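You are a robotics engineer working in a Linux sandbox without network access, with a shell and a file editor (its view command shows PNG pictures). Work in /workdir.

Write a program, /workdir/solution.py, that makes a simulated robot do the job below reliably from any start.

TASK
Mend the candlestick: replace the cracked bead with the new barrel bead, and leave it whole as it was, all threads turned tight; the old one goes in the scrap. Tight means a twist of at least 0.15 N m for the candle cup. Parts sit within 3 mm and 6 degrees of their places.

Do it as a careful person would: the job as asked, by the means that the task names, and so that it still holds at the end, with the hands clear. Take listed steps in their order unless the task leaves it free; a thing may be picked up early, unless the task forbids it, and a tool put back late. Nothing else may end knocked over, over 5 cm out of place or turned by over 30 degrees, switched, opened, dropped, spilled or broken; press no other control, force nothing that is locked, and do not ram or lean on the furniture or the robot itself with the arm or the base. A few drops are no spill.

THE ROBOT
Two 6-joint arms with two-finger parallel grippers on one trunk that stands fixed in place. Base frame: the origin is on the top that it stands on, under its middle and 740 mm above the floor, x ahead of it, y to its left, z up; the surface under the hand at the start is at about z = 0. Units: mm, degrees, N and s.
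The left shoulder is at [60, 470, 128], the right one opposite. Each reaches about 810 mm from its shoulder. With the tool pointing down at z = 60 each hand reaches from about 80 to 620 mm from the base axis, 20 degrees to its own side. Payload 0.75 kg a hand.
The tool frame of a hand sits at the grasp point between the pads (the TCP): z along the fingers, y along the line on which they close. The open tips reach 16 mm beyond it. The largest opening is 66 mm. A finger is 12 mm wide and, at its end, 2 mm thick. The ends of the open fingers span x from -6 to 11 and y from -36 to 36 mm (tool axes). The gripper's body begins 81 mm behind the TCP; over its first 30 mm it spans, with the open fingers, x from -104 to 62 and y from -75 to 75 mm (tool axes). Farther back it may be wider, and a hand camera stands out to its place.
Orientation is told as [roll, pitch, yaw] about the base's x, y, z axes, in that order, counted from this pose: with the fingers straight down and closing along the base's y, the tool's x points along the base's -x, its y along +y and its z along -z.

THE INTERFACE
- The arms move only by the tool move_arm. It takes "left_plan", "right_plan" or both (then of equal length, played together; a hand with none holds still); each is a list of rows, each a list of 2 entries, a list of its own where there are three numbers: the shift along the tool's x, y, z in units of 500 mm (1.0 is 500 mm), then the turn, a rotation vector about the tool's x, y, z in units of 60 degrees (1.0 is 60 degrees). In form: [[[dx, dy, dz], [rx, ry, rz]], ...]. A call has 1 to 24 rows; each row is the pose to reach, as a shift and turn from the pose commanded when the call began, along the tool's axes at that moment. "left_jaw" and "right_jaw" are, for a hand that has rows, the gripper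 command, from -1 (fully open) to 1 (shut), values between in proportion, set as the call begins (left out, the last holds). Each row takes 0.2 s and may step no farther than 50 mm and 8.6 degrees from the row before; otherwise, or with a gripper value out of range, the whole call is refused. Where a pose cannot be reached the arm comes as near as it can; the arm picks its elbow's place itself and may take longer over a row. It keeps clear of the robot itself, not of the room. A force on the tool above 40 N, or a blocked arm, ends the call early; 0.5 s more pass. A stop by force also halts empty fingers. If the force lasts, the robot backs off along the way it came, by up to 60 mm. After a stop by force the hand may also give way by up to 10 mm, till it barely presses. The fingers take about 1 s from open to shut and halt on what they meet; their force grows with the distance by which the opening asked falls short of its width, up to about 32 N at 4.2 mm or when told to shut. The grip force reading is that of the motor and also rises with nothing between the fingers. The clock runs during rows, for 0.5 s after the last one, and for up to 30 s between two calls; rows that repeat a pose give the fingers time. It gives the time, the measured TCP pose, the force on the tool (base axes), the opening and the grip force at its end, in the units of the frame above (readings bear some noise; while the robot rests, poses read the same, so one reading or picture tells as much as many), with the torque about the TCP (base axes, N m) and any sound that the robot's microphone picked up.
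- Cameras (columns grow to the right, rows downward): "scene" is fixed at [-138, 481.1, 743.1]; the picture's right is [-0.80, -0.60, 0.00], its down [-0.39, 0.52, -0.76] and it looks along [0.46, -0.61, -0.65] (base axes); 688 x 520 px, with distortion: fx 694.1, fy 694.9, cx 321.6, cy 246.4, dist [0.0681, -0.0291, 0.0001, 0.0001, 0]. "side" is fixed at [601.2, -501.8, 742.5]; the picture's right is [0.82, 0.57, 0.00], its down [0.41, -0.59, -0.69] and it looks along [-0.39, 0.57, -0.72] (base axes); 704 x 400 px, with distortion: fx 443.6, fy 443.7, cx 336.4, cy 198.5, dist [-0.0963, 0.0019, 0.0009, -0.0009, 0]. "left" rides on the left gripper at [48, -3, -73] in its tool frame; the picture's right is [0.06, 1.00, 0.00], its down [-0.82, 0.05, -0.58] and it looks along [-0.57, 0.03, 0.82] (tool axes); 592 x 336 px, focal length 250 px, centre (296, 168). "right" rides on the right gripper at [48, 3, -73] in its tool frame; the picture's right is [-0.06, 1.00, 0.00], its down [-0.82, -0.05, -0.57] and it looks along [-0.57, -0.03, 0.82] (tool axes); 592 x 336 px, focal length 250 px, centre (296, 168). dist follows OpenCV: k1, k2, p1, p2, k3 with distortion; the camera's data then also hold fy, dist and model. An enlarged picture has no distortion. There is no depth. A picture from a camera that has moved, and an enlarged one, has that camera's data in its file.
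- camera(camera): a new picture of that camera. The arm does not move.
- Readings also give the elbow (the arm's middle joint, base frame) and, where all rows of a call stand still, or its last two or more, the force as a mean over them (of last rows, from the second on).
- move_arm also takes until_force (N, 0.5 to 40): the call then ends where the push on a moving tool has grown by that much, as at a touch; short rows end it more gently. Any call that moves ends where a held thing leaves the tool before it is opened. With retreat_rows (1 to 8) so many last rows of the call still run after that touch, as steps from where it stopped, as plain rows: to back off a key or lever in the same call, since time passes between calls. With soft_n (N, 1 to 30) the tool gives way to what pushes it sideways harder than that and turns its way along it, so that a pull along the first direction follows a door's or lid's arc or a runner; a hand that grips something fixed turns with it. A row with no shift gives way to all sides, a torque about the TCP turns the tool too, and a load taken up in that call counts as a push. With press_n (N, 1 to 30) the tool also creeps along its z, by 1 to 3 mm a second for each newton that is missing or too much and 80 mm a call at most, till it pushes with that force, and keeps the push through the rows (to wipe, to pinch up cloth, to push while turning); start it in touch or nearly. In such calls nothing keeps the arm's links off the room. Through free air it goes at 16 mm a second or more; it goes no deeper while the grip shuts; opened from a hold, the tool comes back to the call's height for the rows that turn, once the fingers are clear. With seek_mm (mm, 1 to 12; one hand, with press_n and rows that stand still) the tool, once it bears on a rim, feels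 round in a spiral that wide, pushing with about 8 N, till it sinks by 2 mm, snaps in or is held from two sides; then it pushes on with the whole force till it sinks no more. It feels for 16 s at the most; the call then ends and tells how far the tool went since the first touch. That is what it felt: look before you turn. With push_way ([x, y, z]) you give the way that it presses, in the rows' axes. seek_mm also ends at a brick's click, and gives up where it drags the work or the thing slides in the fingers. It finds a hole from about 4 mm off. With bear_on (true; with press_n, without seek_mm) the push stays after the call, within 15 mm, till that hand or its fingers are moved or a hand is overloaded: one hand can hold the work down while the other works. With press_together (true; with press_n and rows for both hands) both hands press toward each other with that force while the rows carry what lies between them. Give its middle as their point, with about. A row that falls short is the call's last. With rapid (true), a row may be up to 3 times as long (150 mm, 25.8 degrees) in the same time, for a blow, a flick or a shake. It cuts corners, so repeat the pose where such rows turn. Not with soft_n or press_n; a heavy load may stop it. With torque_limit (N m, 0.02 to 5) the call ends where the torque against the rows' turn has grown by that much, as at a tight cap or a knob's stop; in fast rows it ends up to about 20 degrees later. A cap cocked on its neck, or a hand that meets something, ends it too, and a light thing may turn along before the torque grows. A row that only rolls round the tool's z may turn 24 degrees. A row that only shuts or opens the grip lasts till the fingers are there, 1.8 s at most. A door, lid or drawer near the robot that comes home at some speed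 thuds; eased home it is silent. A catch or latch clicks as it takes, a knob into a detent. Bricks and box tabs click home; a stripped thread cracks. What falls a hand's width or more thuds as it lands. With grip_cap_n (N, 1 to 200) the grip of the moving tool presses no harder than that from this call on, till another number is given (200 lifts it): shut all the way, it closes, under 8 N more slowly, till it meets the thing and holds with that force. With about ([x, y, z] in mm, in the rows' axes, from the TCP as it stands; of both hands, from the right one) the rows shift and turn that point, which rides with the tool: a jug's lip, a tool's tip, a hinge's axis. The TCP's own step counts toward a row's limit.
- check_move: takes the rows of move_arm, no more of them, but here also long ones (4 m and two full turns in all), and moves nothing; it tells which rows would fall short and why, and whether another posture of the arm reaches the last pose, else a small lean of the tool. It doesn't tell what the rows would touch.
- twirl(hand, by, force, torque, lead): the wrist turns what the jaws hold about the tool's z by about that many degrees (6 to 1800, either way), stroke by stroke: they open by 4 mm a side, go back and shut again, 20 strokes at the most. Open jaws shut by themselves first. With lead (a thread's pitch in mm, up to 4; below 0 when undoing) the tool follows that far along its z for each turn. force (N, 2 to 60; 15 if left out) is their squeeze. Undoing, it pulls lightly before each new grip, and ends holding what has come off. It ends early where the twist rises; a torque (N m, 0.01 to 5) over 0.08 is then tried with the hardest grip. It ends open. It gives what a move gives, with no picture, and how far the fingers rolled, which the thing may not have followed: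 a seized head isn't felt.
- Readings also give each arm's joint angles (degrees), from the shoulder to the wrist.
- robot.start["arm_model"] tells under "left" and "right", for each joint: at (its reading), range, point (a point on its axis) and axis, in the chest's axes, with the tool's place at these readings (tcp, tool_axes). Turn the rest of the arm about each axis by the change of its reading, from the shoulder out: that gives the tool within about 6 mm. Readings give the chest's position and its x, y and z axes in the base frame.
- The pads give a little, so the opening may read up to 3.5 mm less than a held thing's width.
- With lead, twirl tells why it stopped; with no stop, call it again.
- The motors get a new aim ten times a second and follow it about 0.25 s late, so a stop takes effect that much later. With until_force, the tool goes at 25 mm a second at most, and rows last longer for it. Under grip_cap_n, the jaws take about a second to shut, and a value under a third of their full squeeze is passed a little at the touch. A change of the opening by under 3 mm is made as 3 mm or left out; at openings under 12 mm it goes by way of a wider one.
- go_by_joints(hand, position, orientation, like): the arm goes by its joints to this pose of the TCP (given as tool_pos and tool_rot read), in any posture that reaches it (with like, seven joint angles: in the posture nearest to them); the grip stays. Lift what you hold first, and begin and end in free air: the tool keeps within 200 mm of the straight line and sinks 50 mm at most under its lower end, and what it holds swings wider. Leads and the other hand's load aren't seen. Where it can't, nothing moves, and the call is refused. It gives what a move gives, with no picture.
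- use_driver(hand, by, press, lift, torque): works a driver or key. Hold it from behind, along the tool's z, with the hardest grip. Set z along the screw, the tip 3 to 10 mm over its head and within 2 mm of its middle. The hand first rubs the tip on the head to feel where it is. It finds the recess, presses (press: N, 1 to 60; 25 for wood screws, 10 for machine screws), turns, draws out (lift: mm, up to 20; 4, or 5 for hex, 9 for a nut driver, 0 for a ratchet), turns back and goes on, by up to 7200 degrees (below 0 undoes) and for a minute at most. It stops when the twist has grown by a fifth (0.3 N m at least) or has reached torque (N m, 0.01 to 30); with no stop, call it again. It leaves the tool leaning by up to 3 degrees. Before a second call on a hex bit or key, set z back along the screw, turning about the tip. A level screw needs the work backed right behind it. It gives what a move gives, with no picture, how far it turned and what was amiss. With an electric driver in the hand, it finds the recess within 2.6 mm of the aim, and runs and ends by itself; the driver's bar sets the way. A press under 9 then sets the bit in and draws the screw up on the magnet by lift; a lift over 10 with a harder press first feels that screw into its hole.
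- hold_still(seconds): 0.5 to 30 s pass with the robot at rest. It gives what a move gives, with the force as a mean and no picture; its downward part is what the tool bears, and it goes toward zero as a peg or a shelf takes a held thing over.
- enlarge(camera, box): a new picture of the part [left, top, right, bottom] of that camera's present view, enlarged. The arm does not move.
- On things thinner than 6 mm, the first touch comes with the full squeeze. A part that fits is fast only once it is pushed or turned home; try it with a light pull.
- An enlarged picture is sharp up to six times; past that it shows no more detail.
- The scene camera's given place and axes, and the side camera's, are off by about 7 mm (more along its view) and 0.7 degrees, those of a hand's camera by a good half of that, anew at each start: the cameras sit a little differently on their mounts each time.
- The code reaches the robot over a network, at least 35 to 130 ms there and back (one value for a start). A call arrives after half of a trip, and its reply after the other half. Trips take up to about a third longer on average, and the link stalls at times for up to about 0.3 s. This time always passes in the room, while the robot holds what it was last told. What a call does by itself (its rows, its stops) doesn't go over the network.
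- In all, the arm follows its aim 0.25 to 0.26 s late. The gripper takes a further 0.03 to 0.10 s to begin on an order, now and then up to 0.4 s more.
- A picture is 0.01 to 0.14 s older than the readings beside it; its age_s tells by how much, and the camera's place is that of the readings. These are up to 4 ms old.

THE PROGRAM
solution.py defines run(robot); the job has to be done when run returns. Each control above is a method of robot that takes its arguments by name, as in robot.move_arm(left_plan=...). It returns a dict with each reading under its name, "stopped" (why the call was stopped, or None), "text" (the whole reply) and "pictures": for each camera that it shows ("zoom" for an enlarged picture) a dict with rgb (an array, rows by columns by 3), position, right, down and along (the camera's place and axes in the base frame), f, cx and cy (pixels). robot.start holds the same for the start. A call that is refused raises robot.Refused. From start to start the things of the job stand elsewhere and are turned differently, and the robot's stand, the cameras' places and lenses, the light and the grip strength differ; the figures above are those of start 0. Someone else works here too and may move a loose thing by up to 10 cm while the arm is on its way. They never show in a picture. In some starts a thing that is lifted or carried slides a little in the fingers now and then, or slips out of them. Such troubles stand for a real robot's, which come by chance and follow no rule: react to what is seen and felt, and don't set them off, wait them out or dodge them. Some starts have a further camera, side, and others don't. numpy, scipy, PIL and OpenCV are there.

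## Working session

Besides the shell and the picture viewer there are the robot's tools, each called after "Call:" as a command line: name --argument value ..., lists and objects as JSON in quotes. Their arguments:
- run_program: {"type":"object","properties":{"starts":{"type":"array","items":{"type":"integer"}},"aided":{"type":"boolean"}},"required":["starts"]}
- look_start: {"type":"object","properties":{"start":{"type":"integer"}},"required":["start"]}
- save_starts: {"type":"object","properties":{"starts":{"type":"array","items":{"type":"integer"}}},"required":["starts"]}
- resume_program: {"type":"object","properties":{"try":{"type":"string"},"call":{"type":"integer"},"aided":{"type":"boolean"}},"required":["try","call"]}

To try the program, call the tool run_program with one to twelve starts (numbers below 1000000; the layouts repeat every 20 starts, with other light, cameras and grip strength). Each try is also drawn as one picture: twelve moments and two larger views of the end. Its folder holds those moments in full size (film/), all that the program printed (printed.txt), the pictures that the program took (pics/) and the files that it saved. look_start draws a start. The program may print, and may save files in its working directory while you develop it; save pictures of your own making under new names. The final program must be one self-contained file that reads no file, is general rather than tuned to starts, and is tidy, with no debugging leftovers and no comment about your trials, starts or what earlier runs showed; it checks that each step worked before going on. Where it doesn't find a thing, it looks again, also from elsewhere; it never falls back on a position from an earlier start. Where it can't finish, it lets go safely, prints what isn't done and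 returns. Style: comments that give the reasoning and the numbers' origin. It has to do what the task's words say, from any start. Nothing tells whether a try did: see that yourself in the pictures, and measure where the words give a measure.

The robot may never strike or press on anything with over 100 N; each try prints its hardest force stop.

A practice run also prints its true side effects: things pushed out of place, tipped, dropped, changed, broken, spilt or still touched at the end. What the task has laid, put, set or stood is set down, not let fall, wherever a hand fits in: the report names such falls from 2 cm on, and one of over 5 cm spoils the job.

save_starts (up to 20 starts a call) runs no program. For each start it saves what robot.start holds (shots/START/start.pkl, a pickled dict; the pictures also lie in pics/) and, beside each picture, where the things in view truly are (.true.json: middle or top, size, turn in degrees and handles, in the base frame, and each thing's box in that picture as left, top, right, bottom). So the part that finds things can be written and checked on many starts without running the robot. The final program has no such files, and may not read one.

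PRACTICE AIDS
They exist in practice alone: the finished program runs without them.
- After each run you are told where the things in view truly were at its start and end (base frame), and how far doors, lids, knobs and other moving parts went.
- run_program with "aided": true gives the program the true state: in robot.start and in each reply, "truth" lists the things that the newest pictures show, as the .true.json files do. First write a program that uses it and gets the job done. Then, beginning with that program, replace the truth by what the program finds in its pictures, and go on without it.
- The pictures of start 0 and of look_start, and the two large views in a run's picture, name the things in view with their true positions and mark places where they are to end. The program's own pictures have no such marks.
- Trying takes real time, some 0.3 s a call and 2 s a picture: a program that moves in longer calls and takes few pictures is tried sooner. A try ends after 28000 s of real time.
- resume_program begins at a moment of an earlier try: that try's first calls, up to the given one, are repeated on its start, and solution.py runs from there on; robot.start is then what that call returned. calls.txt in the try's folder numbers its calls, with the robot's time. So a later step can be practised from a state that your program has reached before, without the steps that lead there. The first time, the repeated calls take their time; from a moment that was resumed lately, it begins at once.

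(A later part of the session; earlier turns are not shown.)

```bash
cd /workdir && cat src/e_job.py
```

```text
# ---------------------------------------------------------------- the job

JAW_ROOM = 20.0        # the jaws come to a part opened this much wider than it is
# Degrees from an arm's own bearing at which a hand may come to a thing, the handiest first.
HANDY_TURNS = [0, 20, -20, 40, -40, 60, -60]
ALL_TURNS = HANDY_TURNS + [turn for turn in sorted(range(-160, 161, 10), key=abs) if turn not in HANDY_TURNS]
SPARE_LEANS = [20, 12, 6, 0, -6, -12]  # for a part that stands too close to others for its usual grips
# For standing a tumbled part up. Past 46 degrees forward or 36 back, the hand's body would meet the table.
TUMBLED_LEANS = [46, -36, 38, -28, 28, -18, 15, -5]
THREAD_LENGTH = 4.0    # the cup rises by this much, 1 mm a turn, before it comes free
WRIST_STROKE = 160.0   # the wrist rolls this far either way; its stops are at 175 degrees
# (squeeze in N, mm aimed too deep). A light grip lets the running cup find its own axis, where a hard
# one would rock the stick. It slips at 0.2 N m, so the seat takes the full grip, and a press of some
# 10 N that keeps the foot from turning along.
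RUNNING, SEATED = (16.0, 5.0), (FULL_GRIP, 12.0)
# At the seat the twist grows by 0.03 N m in a step of 12 degrees. When five readings average this
# much, the last is 0.25 N m: over the 0.15 asked for by several times the mean's scatter of 0.02.
TWIST_STEP, TIGHT = 12.0, 0.19


class Job(Bench):

    def __init__(self, robot):
        super().__init__(robot)
        self.screwed_on, self.checked, self.shaken = True, False, False
        self.rise = self.lean = self.stroke = 0.0

    # -- planning

    def grip_pose(self, part, base, azimuth, lean):
        """The hand's pose for taking a part; the fingertips stay above its underside."""
        tool = hand_axes(azimuth, lean)
        axis = part.axis() if part.tumbled() else UP
        floor = max(part.lowest(), self.ground(base)) if part.tumbled() else base[2]
        return clear_of_floor(base + part.grip_height * axis - tool @ part.grip_point, tool, floor)

    def pose_for(self, arm, part, base, azimuth):
        """The hand's pose at which the part that it holds stands upright at a place.

        If the hand's body would then come within 12 mm of the table, the part is left leaning.
        """
        tcp, tool = arm.pose()
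        turn = turn_between(part.axis(), UP)
        if self.awry(arm, part):
            x, _, z = part.axis() @ tool
            cloud, body = part.cloud() - tcp, hand_corners(part.width)[:-4]
            for lean in np.linspace(np.arctan2(-x, -z) / DEG, 0, 60):
                axes = hand_axes(azimuth, lean)
                if (body @ axes[2]).min() > (cloud @ tool @ axes[2]).min() + 12:
                    break
            turn = axes @ tool.T
            return base - turn @ (part.at() - tcp) * [1, 1, 0] - (cloud @ turn[2]).min() * UP, axes
        turn = rotation(UP * DEG * (azimuth - heading(np.cross(turn @ tool[:, 1], UP)))) @ turn
        return base + turn @ (tcp - part.at()), turn @ tool

    def awry(self, arm, part):
        """Whether a hand holds a part so far askew that it would have to lean past its range to stand it upright."""
        x, _, z = part.axis() @ arm.pose()[1]
        return not -36 < np.arctan2(-x, -z) / DEG < 49

    def room_at(self, arm, part, tcp, tool, obstacles, rise, elbow, least):
        """The least gap of a hand at a grip, above it and behind it; -1 if one of these is out of reach."""
        gap = np.inf
        for point in (tcp, tcp + rise * UP, tcp - part.hover * tool[:, 2]):
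            q = arm.posture(point, tool, elbow)
            gap = min(gap, -1 if q is None else self.clearance(arm, q, obstacles, part.width + JAW_ROOM, at_work=True))
            if gap <= least:
                break
        return gap

    def approach(self, arm, part, base, lean, on_rod=False, turns=ALL_TURNS):
        """The azimuth from which a hand can take or leave a part at a place; None if there is none.

        With no lean given, the hand holds the part already.
        """
        obstacles = self.obstacles(arm, [part, arm.other] + [self.stick] * on_rod)
        # A grip never comes out quite as planned, so the plan leaves some reach and room to spare.
        spare = lean is not None
        rise, elbow = (ROD_TOP + 20 - base[2], 35) if on_rod else (35, 22)
        bearing, need, azimuth = heading(base - arm.shoulder), 2.5 + 1.5 * spare, None
        if part.tumbled():
            # The jaws close across its axis and the fingers point to its foot, so that raising them stands it up.
            turns = [heading(part.axis()) + 180 * (lean > 0) - bearing] + turns * int(abs(part.axis()[2]) > 0.9)
        for turn in turns:
            tcp, tool = (self.pose_for(arm, part, base, bearing + turn) if lean is None
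                         else self.grip_pose(part, base, bearing + turn, lean))
            if on_rod and hand_distance((self.stick.at(ROD_TOP) - tcp) @ tool, part.width) < 7:
                continue
            gap = self.room_at(arm, part, tcp, tool, obstacles, rise, elbow + 6 * spare, need)
            if gap > need:
                need, azimuth = gap + 1, bearing + turn
            if azimuth is not None and need > (12 if turn in HANDY_TURNS else 8):
                break
        return azimuth

    def free_spots(self, body, gap):
        """Places on the board or the bare table where a body would stand this far from all else."""
        spots, room = PLAN[::3, ::3].reshape(-1, 3).copy(), self.room[::3, ::3].ravel()
        on_board = self.board.beyond(spots) < -body.radius - 14
        free = on_board | ((self.board.beyond(spots) > body.radius + 14) & (room > body.radius + 8))
        free &= (self.tray.beyond(spots) > body.radius + gap) & (spots[:, 0] > 150) & (spots[:, 0] < self.free_to - 50)
        for other in self.bodies():
            if other is not body and other.holder is None:
                apart = body.radius + other.radius + gap * (2 if other is self.stick else 1)
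                free &= norm((spots - other.at())[:, :2]) > apart
        spots[on_board, 2] = BOARD_TOP
        return spots[free]

    def spot_for(self, part, hands):
        """The handiest free place that each of some (arm, lean) can work at."""
        spots = self.free_spots(part, 36)
        # The arms follow best some 400 mm from their shoulders, and the board is there to hold parts.
        cost = np.mean([(norm((spots - arm.shoulder)[:, :2]) - 400) ** 2 for arm, _ in hands], 0) / 100
        cost += (0.3 + 0.5 * (len(hands) - 1)) * norm(spots - self.stick.at()) - 150 * (spots[:, 2] > 0)
        for spot in spots[np.argsort(cost)[:200:2]]:
            if all(self.approach(arm, part, spot, lean, turns=HANDY_TURNS) is not None for arm, lean in hands):
                return spot
        return None

    def hands_at(self, part, place, on_rod):
        """Yields each (arm, lean) that can take or leave a part at a place. Only the right arm works at the rod."""
        for leans in (part.leans, [] if on_rod else [lean for lean in SPARE_LEANS if lean not in part.leans]):
            for arm in [self.right] if on_rod else [self.right, self.left]:
                for lean in leans:
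                    if self.approach(arm, part, place, lean, on_rod) is not None:
                        yield arm, lean

    def plan(self, part, goal):
        """The arm, its lean and the place for a part's next trip; no place if it goes on the rod."""
        to_rod, takers = goal is self.stick, []
        end = self.stick.at(part.seat) if to_rod else self.tray.middle + TRAY_FLOOR * UP
        for arm, lean in ([(part.holder, None)] if part.holder in self.arms
                          else self.hands_at(part, part.at(), part.holder is self.stick)):
            takers.append((arm, lean))
            if goal is self.board:
                place = self.spot_for(part, [(arm, lean)])
                if place is not None:
                    return arm, lean, place
                continue
            suits_rod = arm is self.right and (not self.awry(arm, part) if lean is None else lean in part.leans)
            if (suits_rod or not to_rod) and self.approach(arm, part, end, lean, to_rod) is not None:
                return arm, lean, (None if to_rod else end)
        # No one grip serves at both ends, so the part is first set down where a better one can be taken.
        givers = [] if goal is self.board else list(self.hands_at(part, end, to_rod))
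        for giver in givers[::2]:
            for taker in takers[::2]:
                place = self.spot_for(part, [taker, giver])
                if place is not None:
                    return *taker, place
        raise Trouble('no hand can bring the %s to the %s' % (part.name, goal.name))

    # -- handling

    def look_at_rod(self, parts):
        """Measures the stick and some parts from two sides; one side will do if the other fails."""
        self.stick.unsettle([0.4, 0.4, 0])
        return self.look([self.stick] + parts, self.arms) or self.look([self.stick] + parts, [self.right])

    def holds(self, arm, part):
        """The opening tells whether shut jaws have a part; the pads give up to 3.5 mm."""
        return arm.jaw == 1 and part.width - 7 < arm.opening < part.width + 2

    def shut_on(self, arm, part, squeeze=FULL_GRIP):
        arm.set_jaws(0, squeeze)
        if not self.holds(arm, part):
            raise Setback('the jaws did not close on the %s' % part.name)

    def take_hold(self, arm, part):
        self.shut_on(arm, part)
        part.hand_over(arm)
        self.belief.reset(part.slots[4:5], 0, [0.2])      # the jaws centre it between them
        part.unsettle([0.3, 0, 0.3], 1)

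    def hover_over(self, arm, part, lean):
        """Looks at a part from just behind the grip, again if it was well off. Gives the hand's azimuth."""
        on_rod = part.holder is self.stick
        for _ in range(4):
            expected = part.at()
            azimuth = self.approach(arm, part, expected, lean, on_rod)
            if azimuth is None:
                raise Setback('the %s is out of reach' % part.name)
            tcp, tool = self.grip_pose(part, expected, azimuth, lean)
            arm.open_to(part.width + JAW_ROOM)
            self.travel(arm, self.posture(arm, tcp - part.hover * tool[:, 2], tool))
            part.unsettle([0.5, 0.5, 0.2 * on_rod])
            if on_rod:
                self.stick.unsettle([0.5, 0.5, 0])
            # On the table its whole outline is in view, so a fit that meets under half has caught a wrong edge.
            if not (self.look([self.stick, part], [arm]) if on_rod else self.look([part], [arm], least=0.5)):
                part.known = on_rod
                raise Setback('the %s is not where it was' % part.name)
            if norm(part.at() - expected) < 7:
                break
        return azimuth

    def reach_for(self, arm, part, lean):
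        """Brings the open jaws round a part."""
        azimuth = self.hover_over(arm, part, lean)
        tcp, tool = self.grip_pose(part, part.at(), azimuth, lean)
        arm.settle(tcp - 9 * tool[:, 2], tool, 1.6)
        arm.settle(tcp, tool, 1.3)
        note('reached', part.name, arm.pose()[0] - tcp)

    def lift(self, arm, part):
        """Raises a part straight up until it is seen to be clear of the rod, or of the table."""
        on_rod = self.offset_on_rod(part)[0] < 10
        height, azimuth = ROD_TOP + 20 if on_rod else 38, heading(np.cross(arm.pose()[1][:, 1], UP))
        for other in [] if on_rod else self.parts:
            # One that has fallen against another may have its rim under the other's.
            apart = (part.at() - other.at()) * [1, 1, 0]
            overlap = part.radius + other.radius + 3 - norm(apart)
            if other.known and other.holder is None and overlap > 0 and part.lowest() < self.ground(part.at()) + 5:
                arm.shift(overlap * unit(apart) + UP, step=3, free=False)
        for _ in range(3):
            if on_rod:
                arm.glide(*self.pose_for(arm, part, self.stick.at(height), azimuth), step=8, free=False)
            elif part.lowest() < height:
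                arm.shift((height - part.lowest()) * UP, step=8, free=False)
            self.check_held(arm, part)
            if part.lowest() > height - 7:
                return
        raise Setback('the %s does not come up' % part.name)

    def let_go(self, arm, part, holder):
        """Opens the jaws and draws the hand back along its fingers."""
        arm.set_jaws(part.width + 16)
        part.hand_over(holder)
        part.unsettle(0.7, 1)
        if holder is None:
            part.stand_at(self.ground(part.at()))
        if part is not self.cup or holder is None:
            arm.shift(-HOVER * arm.pose()[1][:, 2], step=8)

    def check_held(self, arm, part):
        """Measures a part in the hand.

        If it is not as it was gripped, it has slid down the fingers, by anything up to their tips. To
        the hand's own camera that looks much like a swing, so all cameras that see it then take part.
        """
        if not self.holds(arm, part):
            raise Setback('the %s has left the hand' % part.name)
        part.unsettle([1, 0.05, 1], 1)
        if not self.fit(self.close_ups([part], [arm]), [part], surprise_limit=25):
            base, axes = part.pose()
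            cameras = [camera for camera in self.fixed + self.arms if self.frames[camera].refresh().shows(base, 12)]
            views = [view for view in self.close_ups([part], cameras, 25)
                     if view.camera is arm or in_sight(view, part, [body for body in self.bodies() if body is not part])]
            starts = [(base - slide * UP, [3, 0.3, 3], 2 * len(views), axes, arm) for slide in (0, 6, 12, 18)]
            if not self.fit_best(views, part, starts, 0.45):
                raise Setback('the %s is not seen in the hand' % part.name)
        note('held', part.name, self.belief.x[part.slots[3:]] - part.grip_point, angle(part.axis(), -arm.pose()[1][:, 2]))

    def set_down(self, arm, part, place):
        azimuth = self.approach(arm, part, place, None)
        if azimuth is None:
            raise Setback('no room to set the %s down' % part.name)
        self.travel(arm, self.posture(arm, *self.pose_for(arm, part, place + 32 * UP, azimuth)))
        self.check_held(arm, part)
        if self.tray.beyond(place) < 0 and not self.tray.lies_round(place, [self.picture(arm)]):
            raise Setback('the scrap tray is not where it was')
        arm.glide(*self.pose_for(arm, part, place + 6 * UP, azimuth))
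        # Aiming a little too deep makes sure that it touches; the soft arm then presses with 1 or 2 N.
        # The fingertips must not press, though, or they would drag the board along as they open.
        tcp, tool = self.pose_for(arm, part, place - 1.5 * UP, azimuth)
        arm.glide(*clear_of_floor(tcp, tool, place[2]), step=3, free=False)
        note('down', part.name, part.at() - place)
< truncated lines 269-338 >
...n (self.right, self.left):
                if self.approach(arm, part, part.at(), lean) is not None:
                    note('stand', part.name, arm.name, lean)
                    self.make_room(arm, part.at())
                    self.pick_up(arm, part, lean)
                    return self.carry(part, self.board)
        raise Trouble('the %s lies where no hand can take it' % part.name)

    def carry(self, part, goal):
        """One trip of a part: to its goal, or to where it can be taken better."""
        if part.tumbled():
            return self.stand_up(part)
        arm, lean, place = self.plan(part, goal)
        note('plan', part.name, arm.name, lean, place)
        for point in [part.at()] * (part.holder is None) + [place] * (place is not None):
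            self.make_room(arm, point)
        if part.holder is not arm:
            self.pick_up(arm, part, lean)
        if place is None:
            self.put_on_rod(arm, part)
        else:
            self.set_down(arm, part, place)

    # -- the thread

    def on_cup(self, turn, depth=0.0):
        """The hand's pose round the cup, turned clockwise by some degrees from the arm's own bearing."""
        tcp = self.stick.at(self.cup.seat + THREAD_LENGTH / 2 + self.cup.grip_height - depth)
        return tcp, hand_axes(heading(tcp - self.right.shoulder) - turn, self.lean)

    def reach_for_cup(self, swing, elbow):
        """Brings the open jaws round the cup: straight down if the arm reaches, so that the wrist alone turns.

        Else the hand leans, as little as keeps the elbow bent while it swings so far to either side.
        """
        arm, cup = self.right, self.cup
        obstacles = self.obstacles(arm, [self.stick, self.left])
        for self.lean in (0, 15, 20, 25, 30, 35, 40):
            self.stroke, bend = (swing, elbow) if self.lean else (WRIST_STROKE, 40)
            postures = [arm.posture(*self.on_cup(turn), bend) for turn in (-self.stroke, 0, self.stroke)]
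            clear = all(q is not None and self.clearance(arm, q, obstacles, FULL_OPENING, at_work=True) > 10
                        for q in postures)
            if clear and self.approach(arm, cup, cup.at(), self.lean, on_rod=True) is not None:
                note('lean', self.lean, self.stroke)
                self.watch_rod()
                return self.reach_for(arm, cup, self.lean)
        raise Trouble('the candle cup is out of reach')

    def wind_to(self, turn, depth=0.0):
        """Turns the hand about the cup's axis, aiming some mm too deep if it is to press."""
        arm = self.right
        if self.lean == 0:
            now = arm.command[5] / DEG
            arm.roll_to(turn)
        else:
            now = heading(self.stick.at() - arm.shoulder) - heading(np.cross(arm.pose()[1][:, 1], UP))
            path = [arm.q]
            for step in np.linspace(now, turn, int(abs(turn - now) / 6.5) + 2)[1:]:
                path.append(arm.readings_for(*self.on_cup(step, depth), path[-1])[0])
            arm.follow(path[1:], free=depth == 0)
        if depth:
            self.expect_cup(self.rise - (turn - now) / 360)

    def expect_cup(self, rise, sigma=0.4):
        """Notes how far the cup is up its thread."""
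        self.rise = float(np.clip(rise, 0, THREAD_LENGTH))
        self.cup.put(self.stick.at(self.cup.seat + self.rise), [0.3, 0.3, sigma], 0.3, holder=self.stick)

    def grip_cup(self, turn, squeeze, depth):
        """Turns the open hand to the start of a stroke, centres it over the stick, and grips the cup."""
        arm = self.right
        self.release_cup()
        self.wind_to(turn)
        self.stick.unsettle([1, 1, 0])
        if not (self.look([self.stick], [self.left] + [arm] * (self.lean > 0)) or self.look([self.stick], self.fixed)):
            raise Setback('the candlestick is not where it was')
        (tcp, tool), (at, axes) = self.on_cup(turn), arm.pose()
        note('stroke', self.stick.at(), at - tcp, angle(tool[:, 2], axes[:, 2]), self.rise)
        if norm((at - tcp) * [1, 1, 0.35]) > 1.6 or angle(tool[:, 2], axes[:, 2]) > 1:
            arm.settle(tcp, turn_between(axes[:, 2], tool[:, 2]) @ axes, 1.2)
        if self.lean == 0:
            arm.relax()
        self.shut_on(arm, self.cup, squeeze)
        if self.lean == 0:
            arm.press_down(depth)

    def release_cup(self):
        if self.right.jaw == 1:
            self.right.relax()
            self.right.set_jaws(self.cup.width + 16)

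    def run_cup(self, way, grip):
        """One whole stroke, clockwise (1) or back (-1)."""
        self.grip_cup(-way * self.stroke, *grip)
        self.wind_to(way * self.stroke, grip[1])

    def measure_rise(self):
        """Lets go of the cup, and measures how far it is up its thread from just above it."""
        self.release_cup()
        self.wind_to(0)
        self.stick.unsettle([1.5, 1.5, 0])
        self.expect_cup(self.rise, 1.8)
        self.hover_over(self.right, self.cup, self.lean)
        rise = self.offset_on_rod(self.cup)[1] - self.cup.seat
        note('rise', rise, self.rise)
        # Counted turns are finer than the camera, unless they are plainly wrong.
        if abs(rise - self.rise) > 1:
            self.expect_cup(rise)
        return rise

    def unscrew(self):
        """Turns the cup until 1.5 more turns raise it no further; on its thread they raise it by 1.5 mm."""
        before = self.rise
        for _ in range(5):
            self.reach_for_cup(60, 52)
            turns = max(THREAD_LENGTH + 0.3 - self.rise, 1.5)
            for _ in range(int(np.ceil(turns * 180 / self.stroke))):
                self.run_cup(-1, SEATED if self.rise < 0.3 else RUNNING)
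            rise = self.measure_rise()
            if rise > THREAD_LENGTH / 2 and rise - before < 0.75:
                self.screwed_on = False
                return
            before = rise
        raise Setback('the cup does not come loose')

    def screw_tight(self):
        """Runs the cup down in whole strokes to near its seat, then in small steps until the twist is there."""
        self.reach_for_cup(60, 52)
        while self.rise - self.stroke / 180 > 0.25:
            self.run_cup(1, RUNNING)
        if self.lean:
            # The less the hand leans, the better its wrist feels the twist.
            self.measure_rise()
            self.reach_for_cup(30, 44)
        turns, twists = np.arange(-self.stroke, self.stroke + 1, TWIST_STEP), []
        for step in range(int((self.rise + 1.5) * 360 / TWIST_STEP)):
            k = step % (len(turns) - 1)
            if k == 0:
                self.grip_cup(turns[0], *SEATED)
            self.wind_to(turns[k + 1], SEATED[1])
            twists.append(self.right.twist())
            # What the wrist reads while the cup still runs freely is its own friction, 0.05 to 0.14 N m.
            friction = np.clip(np.median(twists[:max(8, step - 8)]), 0.05, 0.14)
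            note('twist', turns[k + 1], twists[-1], np.mean(twists[-5:]) - friction, self.rise, self.right.pose()[0] - self.on_cup(0)[0])
            if step > 1 and np.mean(twists[-5:]) - friction > TIGHT:
                break
        else:
            self.measure_rise()
            raise Setback('the cup does not get tight')
        self.expect_cup(0)
        if self.measure_rise() > 1.6:
            raise Setback('the cup is tight but not down on the pan')
        self.screwed_on = True

    # -- setbacks

    def back_off(self, arm):
        """Gets a hand out from among things: straight up if it has a part, else open and back along its fingers."""
        for part in self.riders(arm):
            if self.holds(arm, part):
                return self.lift(arm, part)
            part.hand_over(None)
            part.known = False
        arm.set_jaws(min(FULL_OPENING, max(arm.opening, 52)) if arm.jaw == 1 else (1 - arm.jaw) * FULL_OPENING / 2)
        if self.clearance(arm, arm.q, self.obstacles(arm), arm.opening) < 15:
            arm.shift(-25 * arm.pose()[1][:, 2])

    def take_stock(self):
        """Gets the hands clear and finds out afresh where everything is."""
        for arm in self.arms:
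            self.back_off(arm)
        if not self.look([self.stick], self.fixed + self.stand_back()):
            self.find(self.stick)
        if not self.tray.known:
            self.find(self.tray)
        # What fell may have knocked its neighbours away, and may lie just where one of them stood.
        lost = [part.at() for part in self.parts if not part.known]
        for part in self.parts:
            if part.holder is None and self.tray.beyond(part.at()) > 0:
                part.known &= all(norm((part.at() - place)[:2]) > 100 for place in lost)
        # The largest come first, since a small part's outline may match a piece of a large one.
        for part in sorted(self.parts, key=lambda part: -part.radius):
            if not part.known:
                self.find_lost(part)
        self.free_to = max(self.free_to, self.front())

    def find_lost(self, part):
        """A part that slips over the rod mostly slides back to its seat; else it is sought on the table."""
        last = part.at()
        if self.offset_on_rod(part)[0] < 30 and all(other.seat < part.seat for other in self.riders(self.stick)):
            self.watch_rod()
            seat = part.seat + THREAD_LENGTH * (part is self.cup)
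            part.put(self.stick.at(seat), [1, 1, 1.2], 1, holder=self.stick)
            if self.fit(self.close_ups([self.stick], self.fixed + [self.left]), [self.stick, part], least=0.45):
                return
            part.put(last, 1, 1)
            part.known = False
        self.find(part)

    # -- the order of work

    def scrapped(self):
        return self.old_bead.holder is None and self.tray.beyond(self.old_bead.at(15)) < -10

    def check_work(self):
        """Looks at the mended stick part by part, and at the bead in the tray."""
        self.rest(self.right)
        self.watch_rod()
        for part in self.riders(self.stick):
            part.unsettle(0.3, 0.3)
        self.stick.unsettle([0.4, 0.4, 0])
        whole = [self.stick] + self.riders(self.stick)
        if not any(self.look(whole, cameras) for cameras in ([self.left], self.arms + self.fixed)):
            raise Setback('the mended candlestick is not seen whole')
        for part in self.riders(self.stick):
            off, height = self.offset_on_rod(part)
            note('final', part.name, off, height - part.seat)
            if off > 3 or abs(height - part.seat) > 3:
                raise Trouble('the %s is off its place' % part.name)
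        bead, cameras = self.old_bead, self.fixed + [self.left]
        self.look_down_on(self.left, bead.at())
        bead.known = self.look([bead], cameras)
        if not (bead.known and self.tray.lies_round(bead.at(), self.close_ups([bead], cameras, 25))):
            raise Setback('the cracked bead is not seen in the scrap')
        self.checked = self.scrapped()

    def next_step(self):
        """What is to be done next follows from how things stand, so the job can go on after any setback."""
        if not self.surveyed:
            return 'look over the table', self.survey
        if self.shaken or not all(part.known for part in self.parts):
            return 'take stock', self.take_stock
        if self.old_bead.holder is self.stick:
            if self.screwed_on:
                return 'unscrew the candle cup', self.unscrew
            for part in [self.cup] + self.upper_parts:
                if part.holder is not None:
                    return 'take off the ' + part.name, lambda: self.carry(part, self.board)
        if not self.scrapped():
            return 'put the cracked bead in the scrap', lambda: self.carry(self.old_bead, self.tray)
        for part in [self.new_bead] + self.upper_parts[::-1] + [self.cup]:
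            if part.holder is not self.stick:
                return 'put on the ' + part.name, lambda: self.carry(part, self.stick)
        if not self.screwed_on:
            return 'screw the candle cup tight', self.screw_tight
        if not self.checked:
            return 'check the work', self.check_work
        return None, None

    def work(self):
        """Takes step after step; after a setback it takes stock and tries again, a few times for each step."""
        tries = []
        while True:
            name, step = self.next_step()
            if step is None:
                return
            tries.append(name)
            if tries.count(name) > (24 if step == self.take_stock else 8):
                raise Trouble('could not ' + name)
            note('step', self, name)
            try:
                step()
                self.shaken = False
            except (Setback, self.robot.Refused) as setback:
                print('Setback in "%s": %s' % (name, setback))
                note('SETBACK', setback)
                self.shaken = True

    def put_away(self, arm):
        """Sets down what a hand holds: on a free place, or failing that on what lies under it."""
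        for part in self.riders(arm):
            try:
                self.carry(part, self.board)
            except (Setback, Trouble):
                if part.holder is arm:
                    below = [body.at(body.height)[2] for body in self.bodies()
                             if body is not part and norm((body.at() - part.at())[:2]) < body.radius + part.radius]
                    arm.shift((max(below + [self.ground(part.at())]) - part.at()[2]) * UP, step=5, free=False)
                    self.let_go(arm, part, None)

    def leave(self):
        """Empties the hands and takes them clear, as far as each of these moves can be made."""
        for arm in self.arms:
            for move in (self.back_off, self.put_away, self.rest):
                try:
                    move(arm)
                except (Setback, self.robot.Refused) as setback:
                    print('The %s hand could not be cleared: %s' % (arm.name, setback))

    def undone(self):
        whole = all(part.holder is self.stick for part in [self.cup] + self.upper_parts)
        return [text for done, text in ((self.surveyed and self.scrapped(), 'the cracked bead is not in the scrap'),
                                        (self.new_bead.holder is self.stick, 'the new bead is not on the stick'),
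                                        (whole, 'the stick is not whole'),
                                        (self.screwed_on and self.rise < 1, 'the candle cup is not tight'),
                                        (self.checked, 'the work is not checked')) if not done]


def run(robot):
    job = Job(robot)
    try:
        job.work()
    except Exception as trouble:      # whatever ends the work, the hands must not be left holding a part
        note('GIVING UP', trouble)
        print('Giving up: %s.' % trouble)
    job.leave()
    print('Not done: %s.' % '; '.join(job.undone()) if job.undone() else 'The candlestick is mended.')
```

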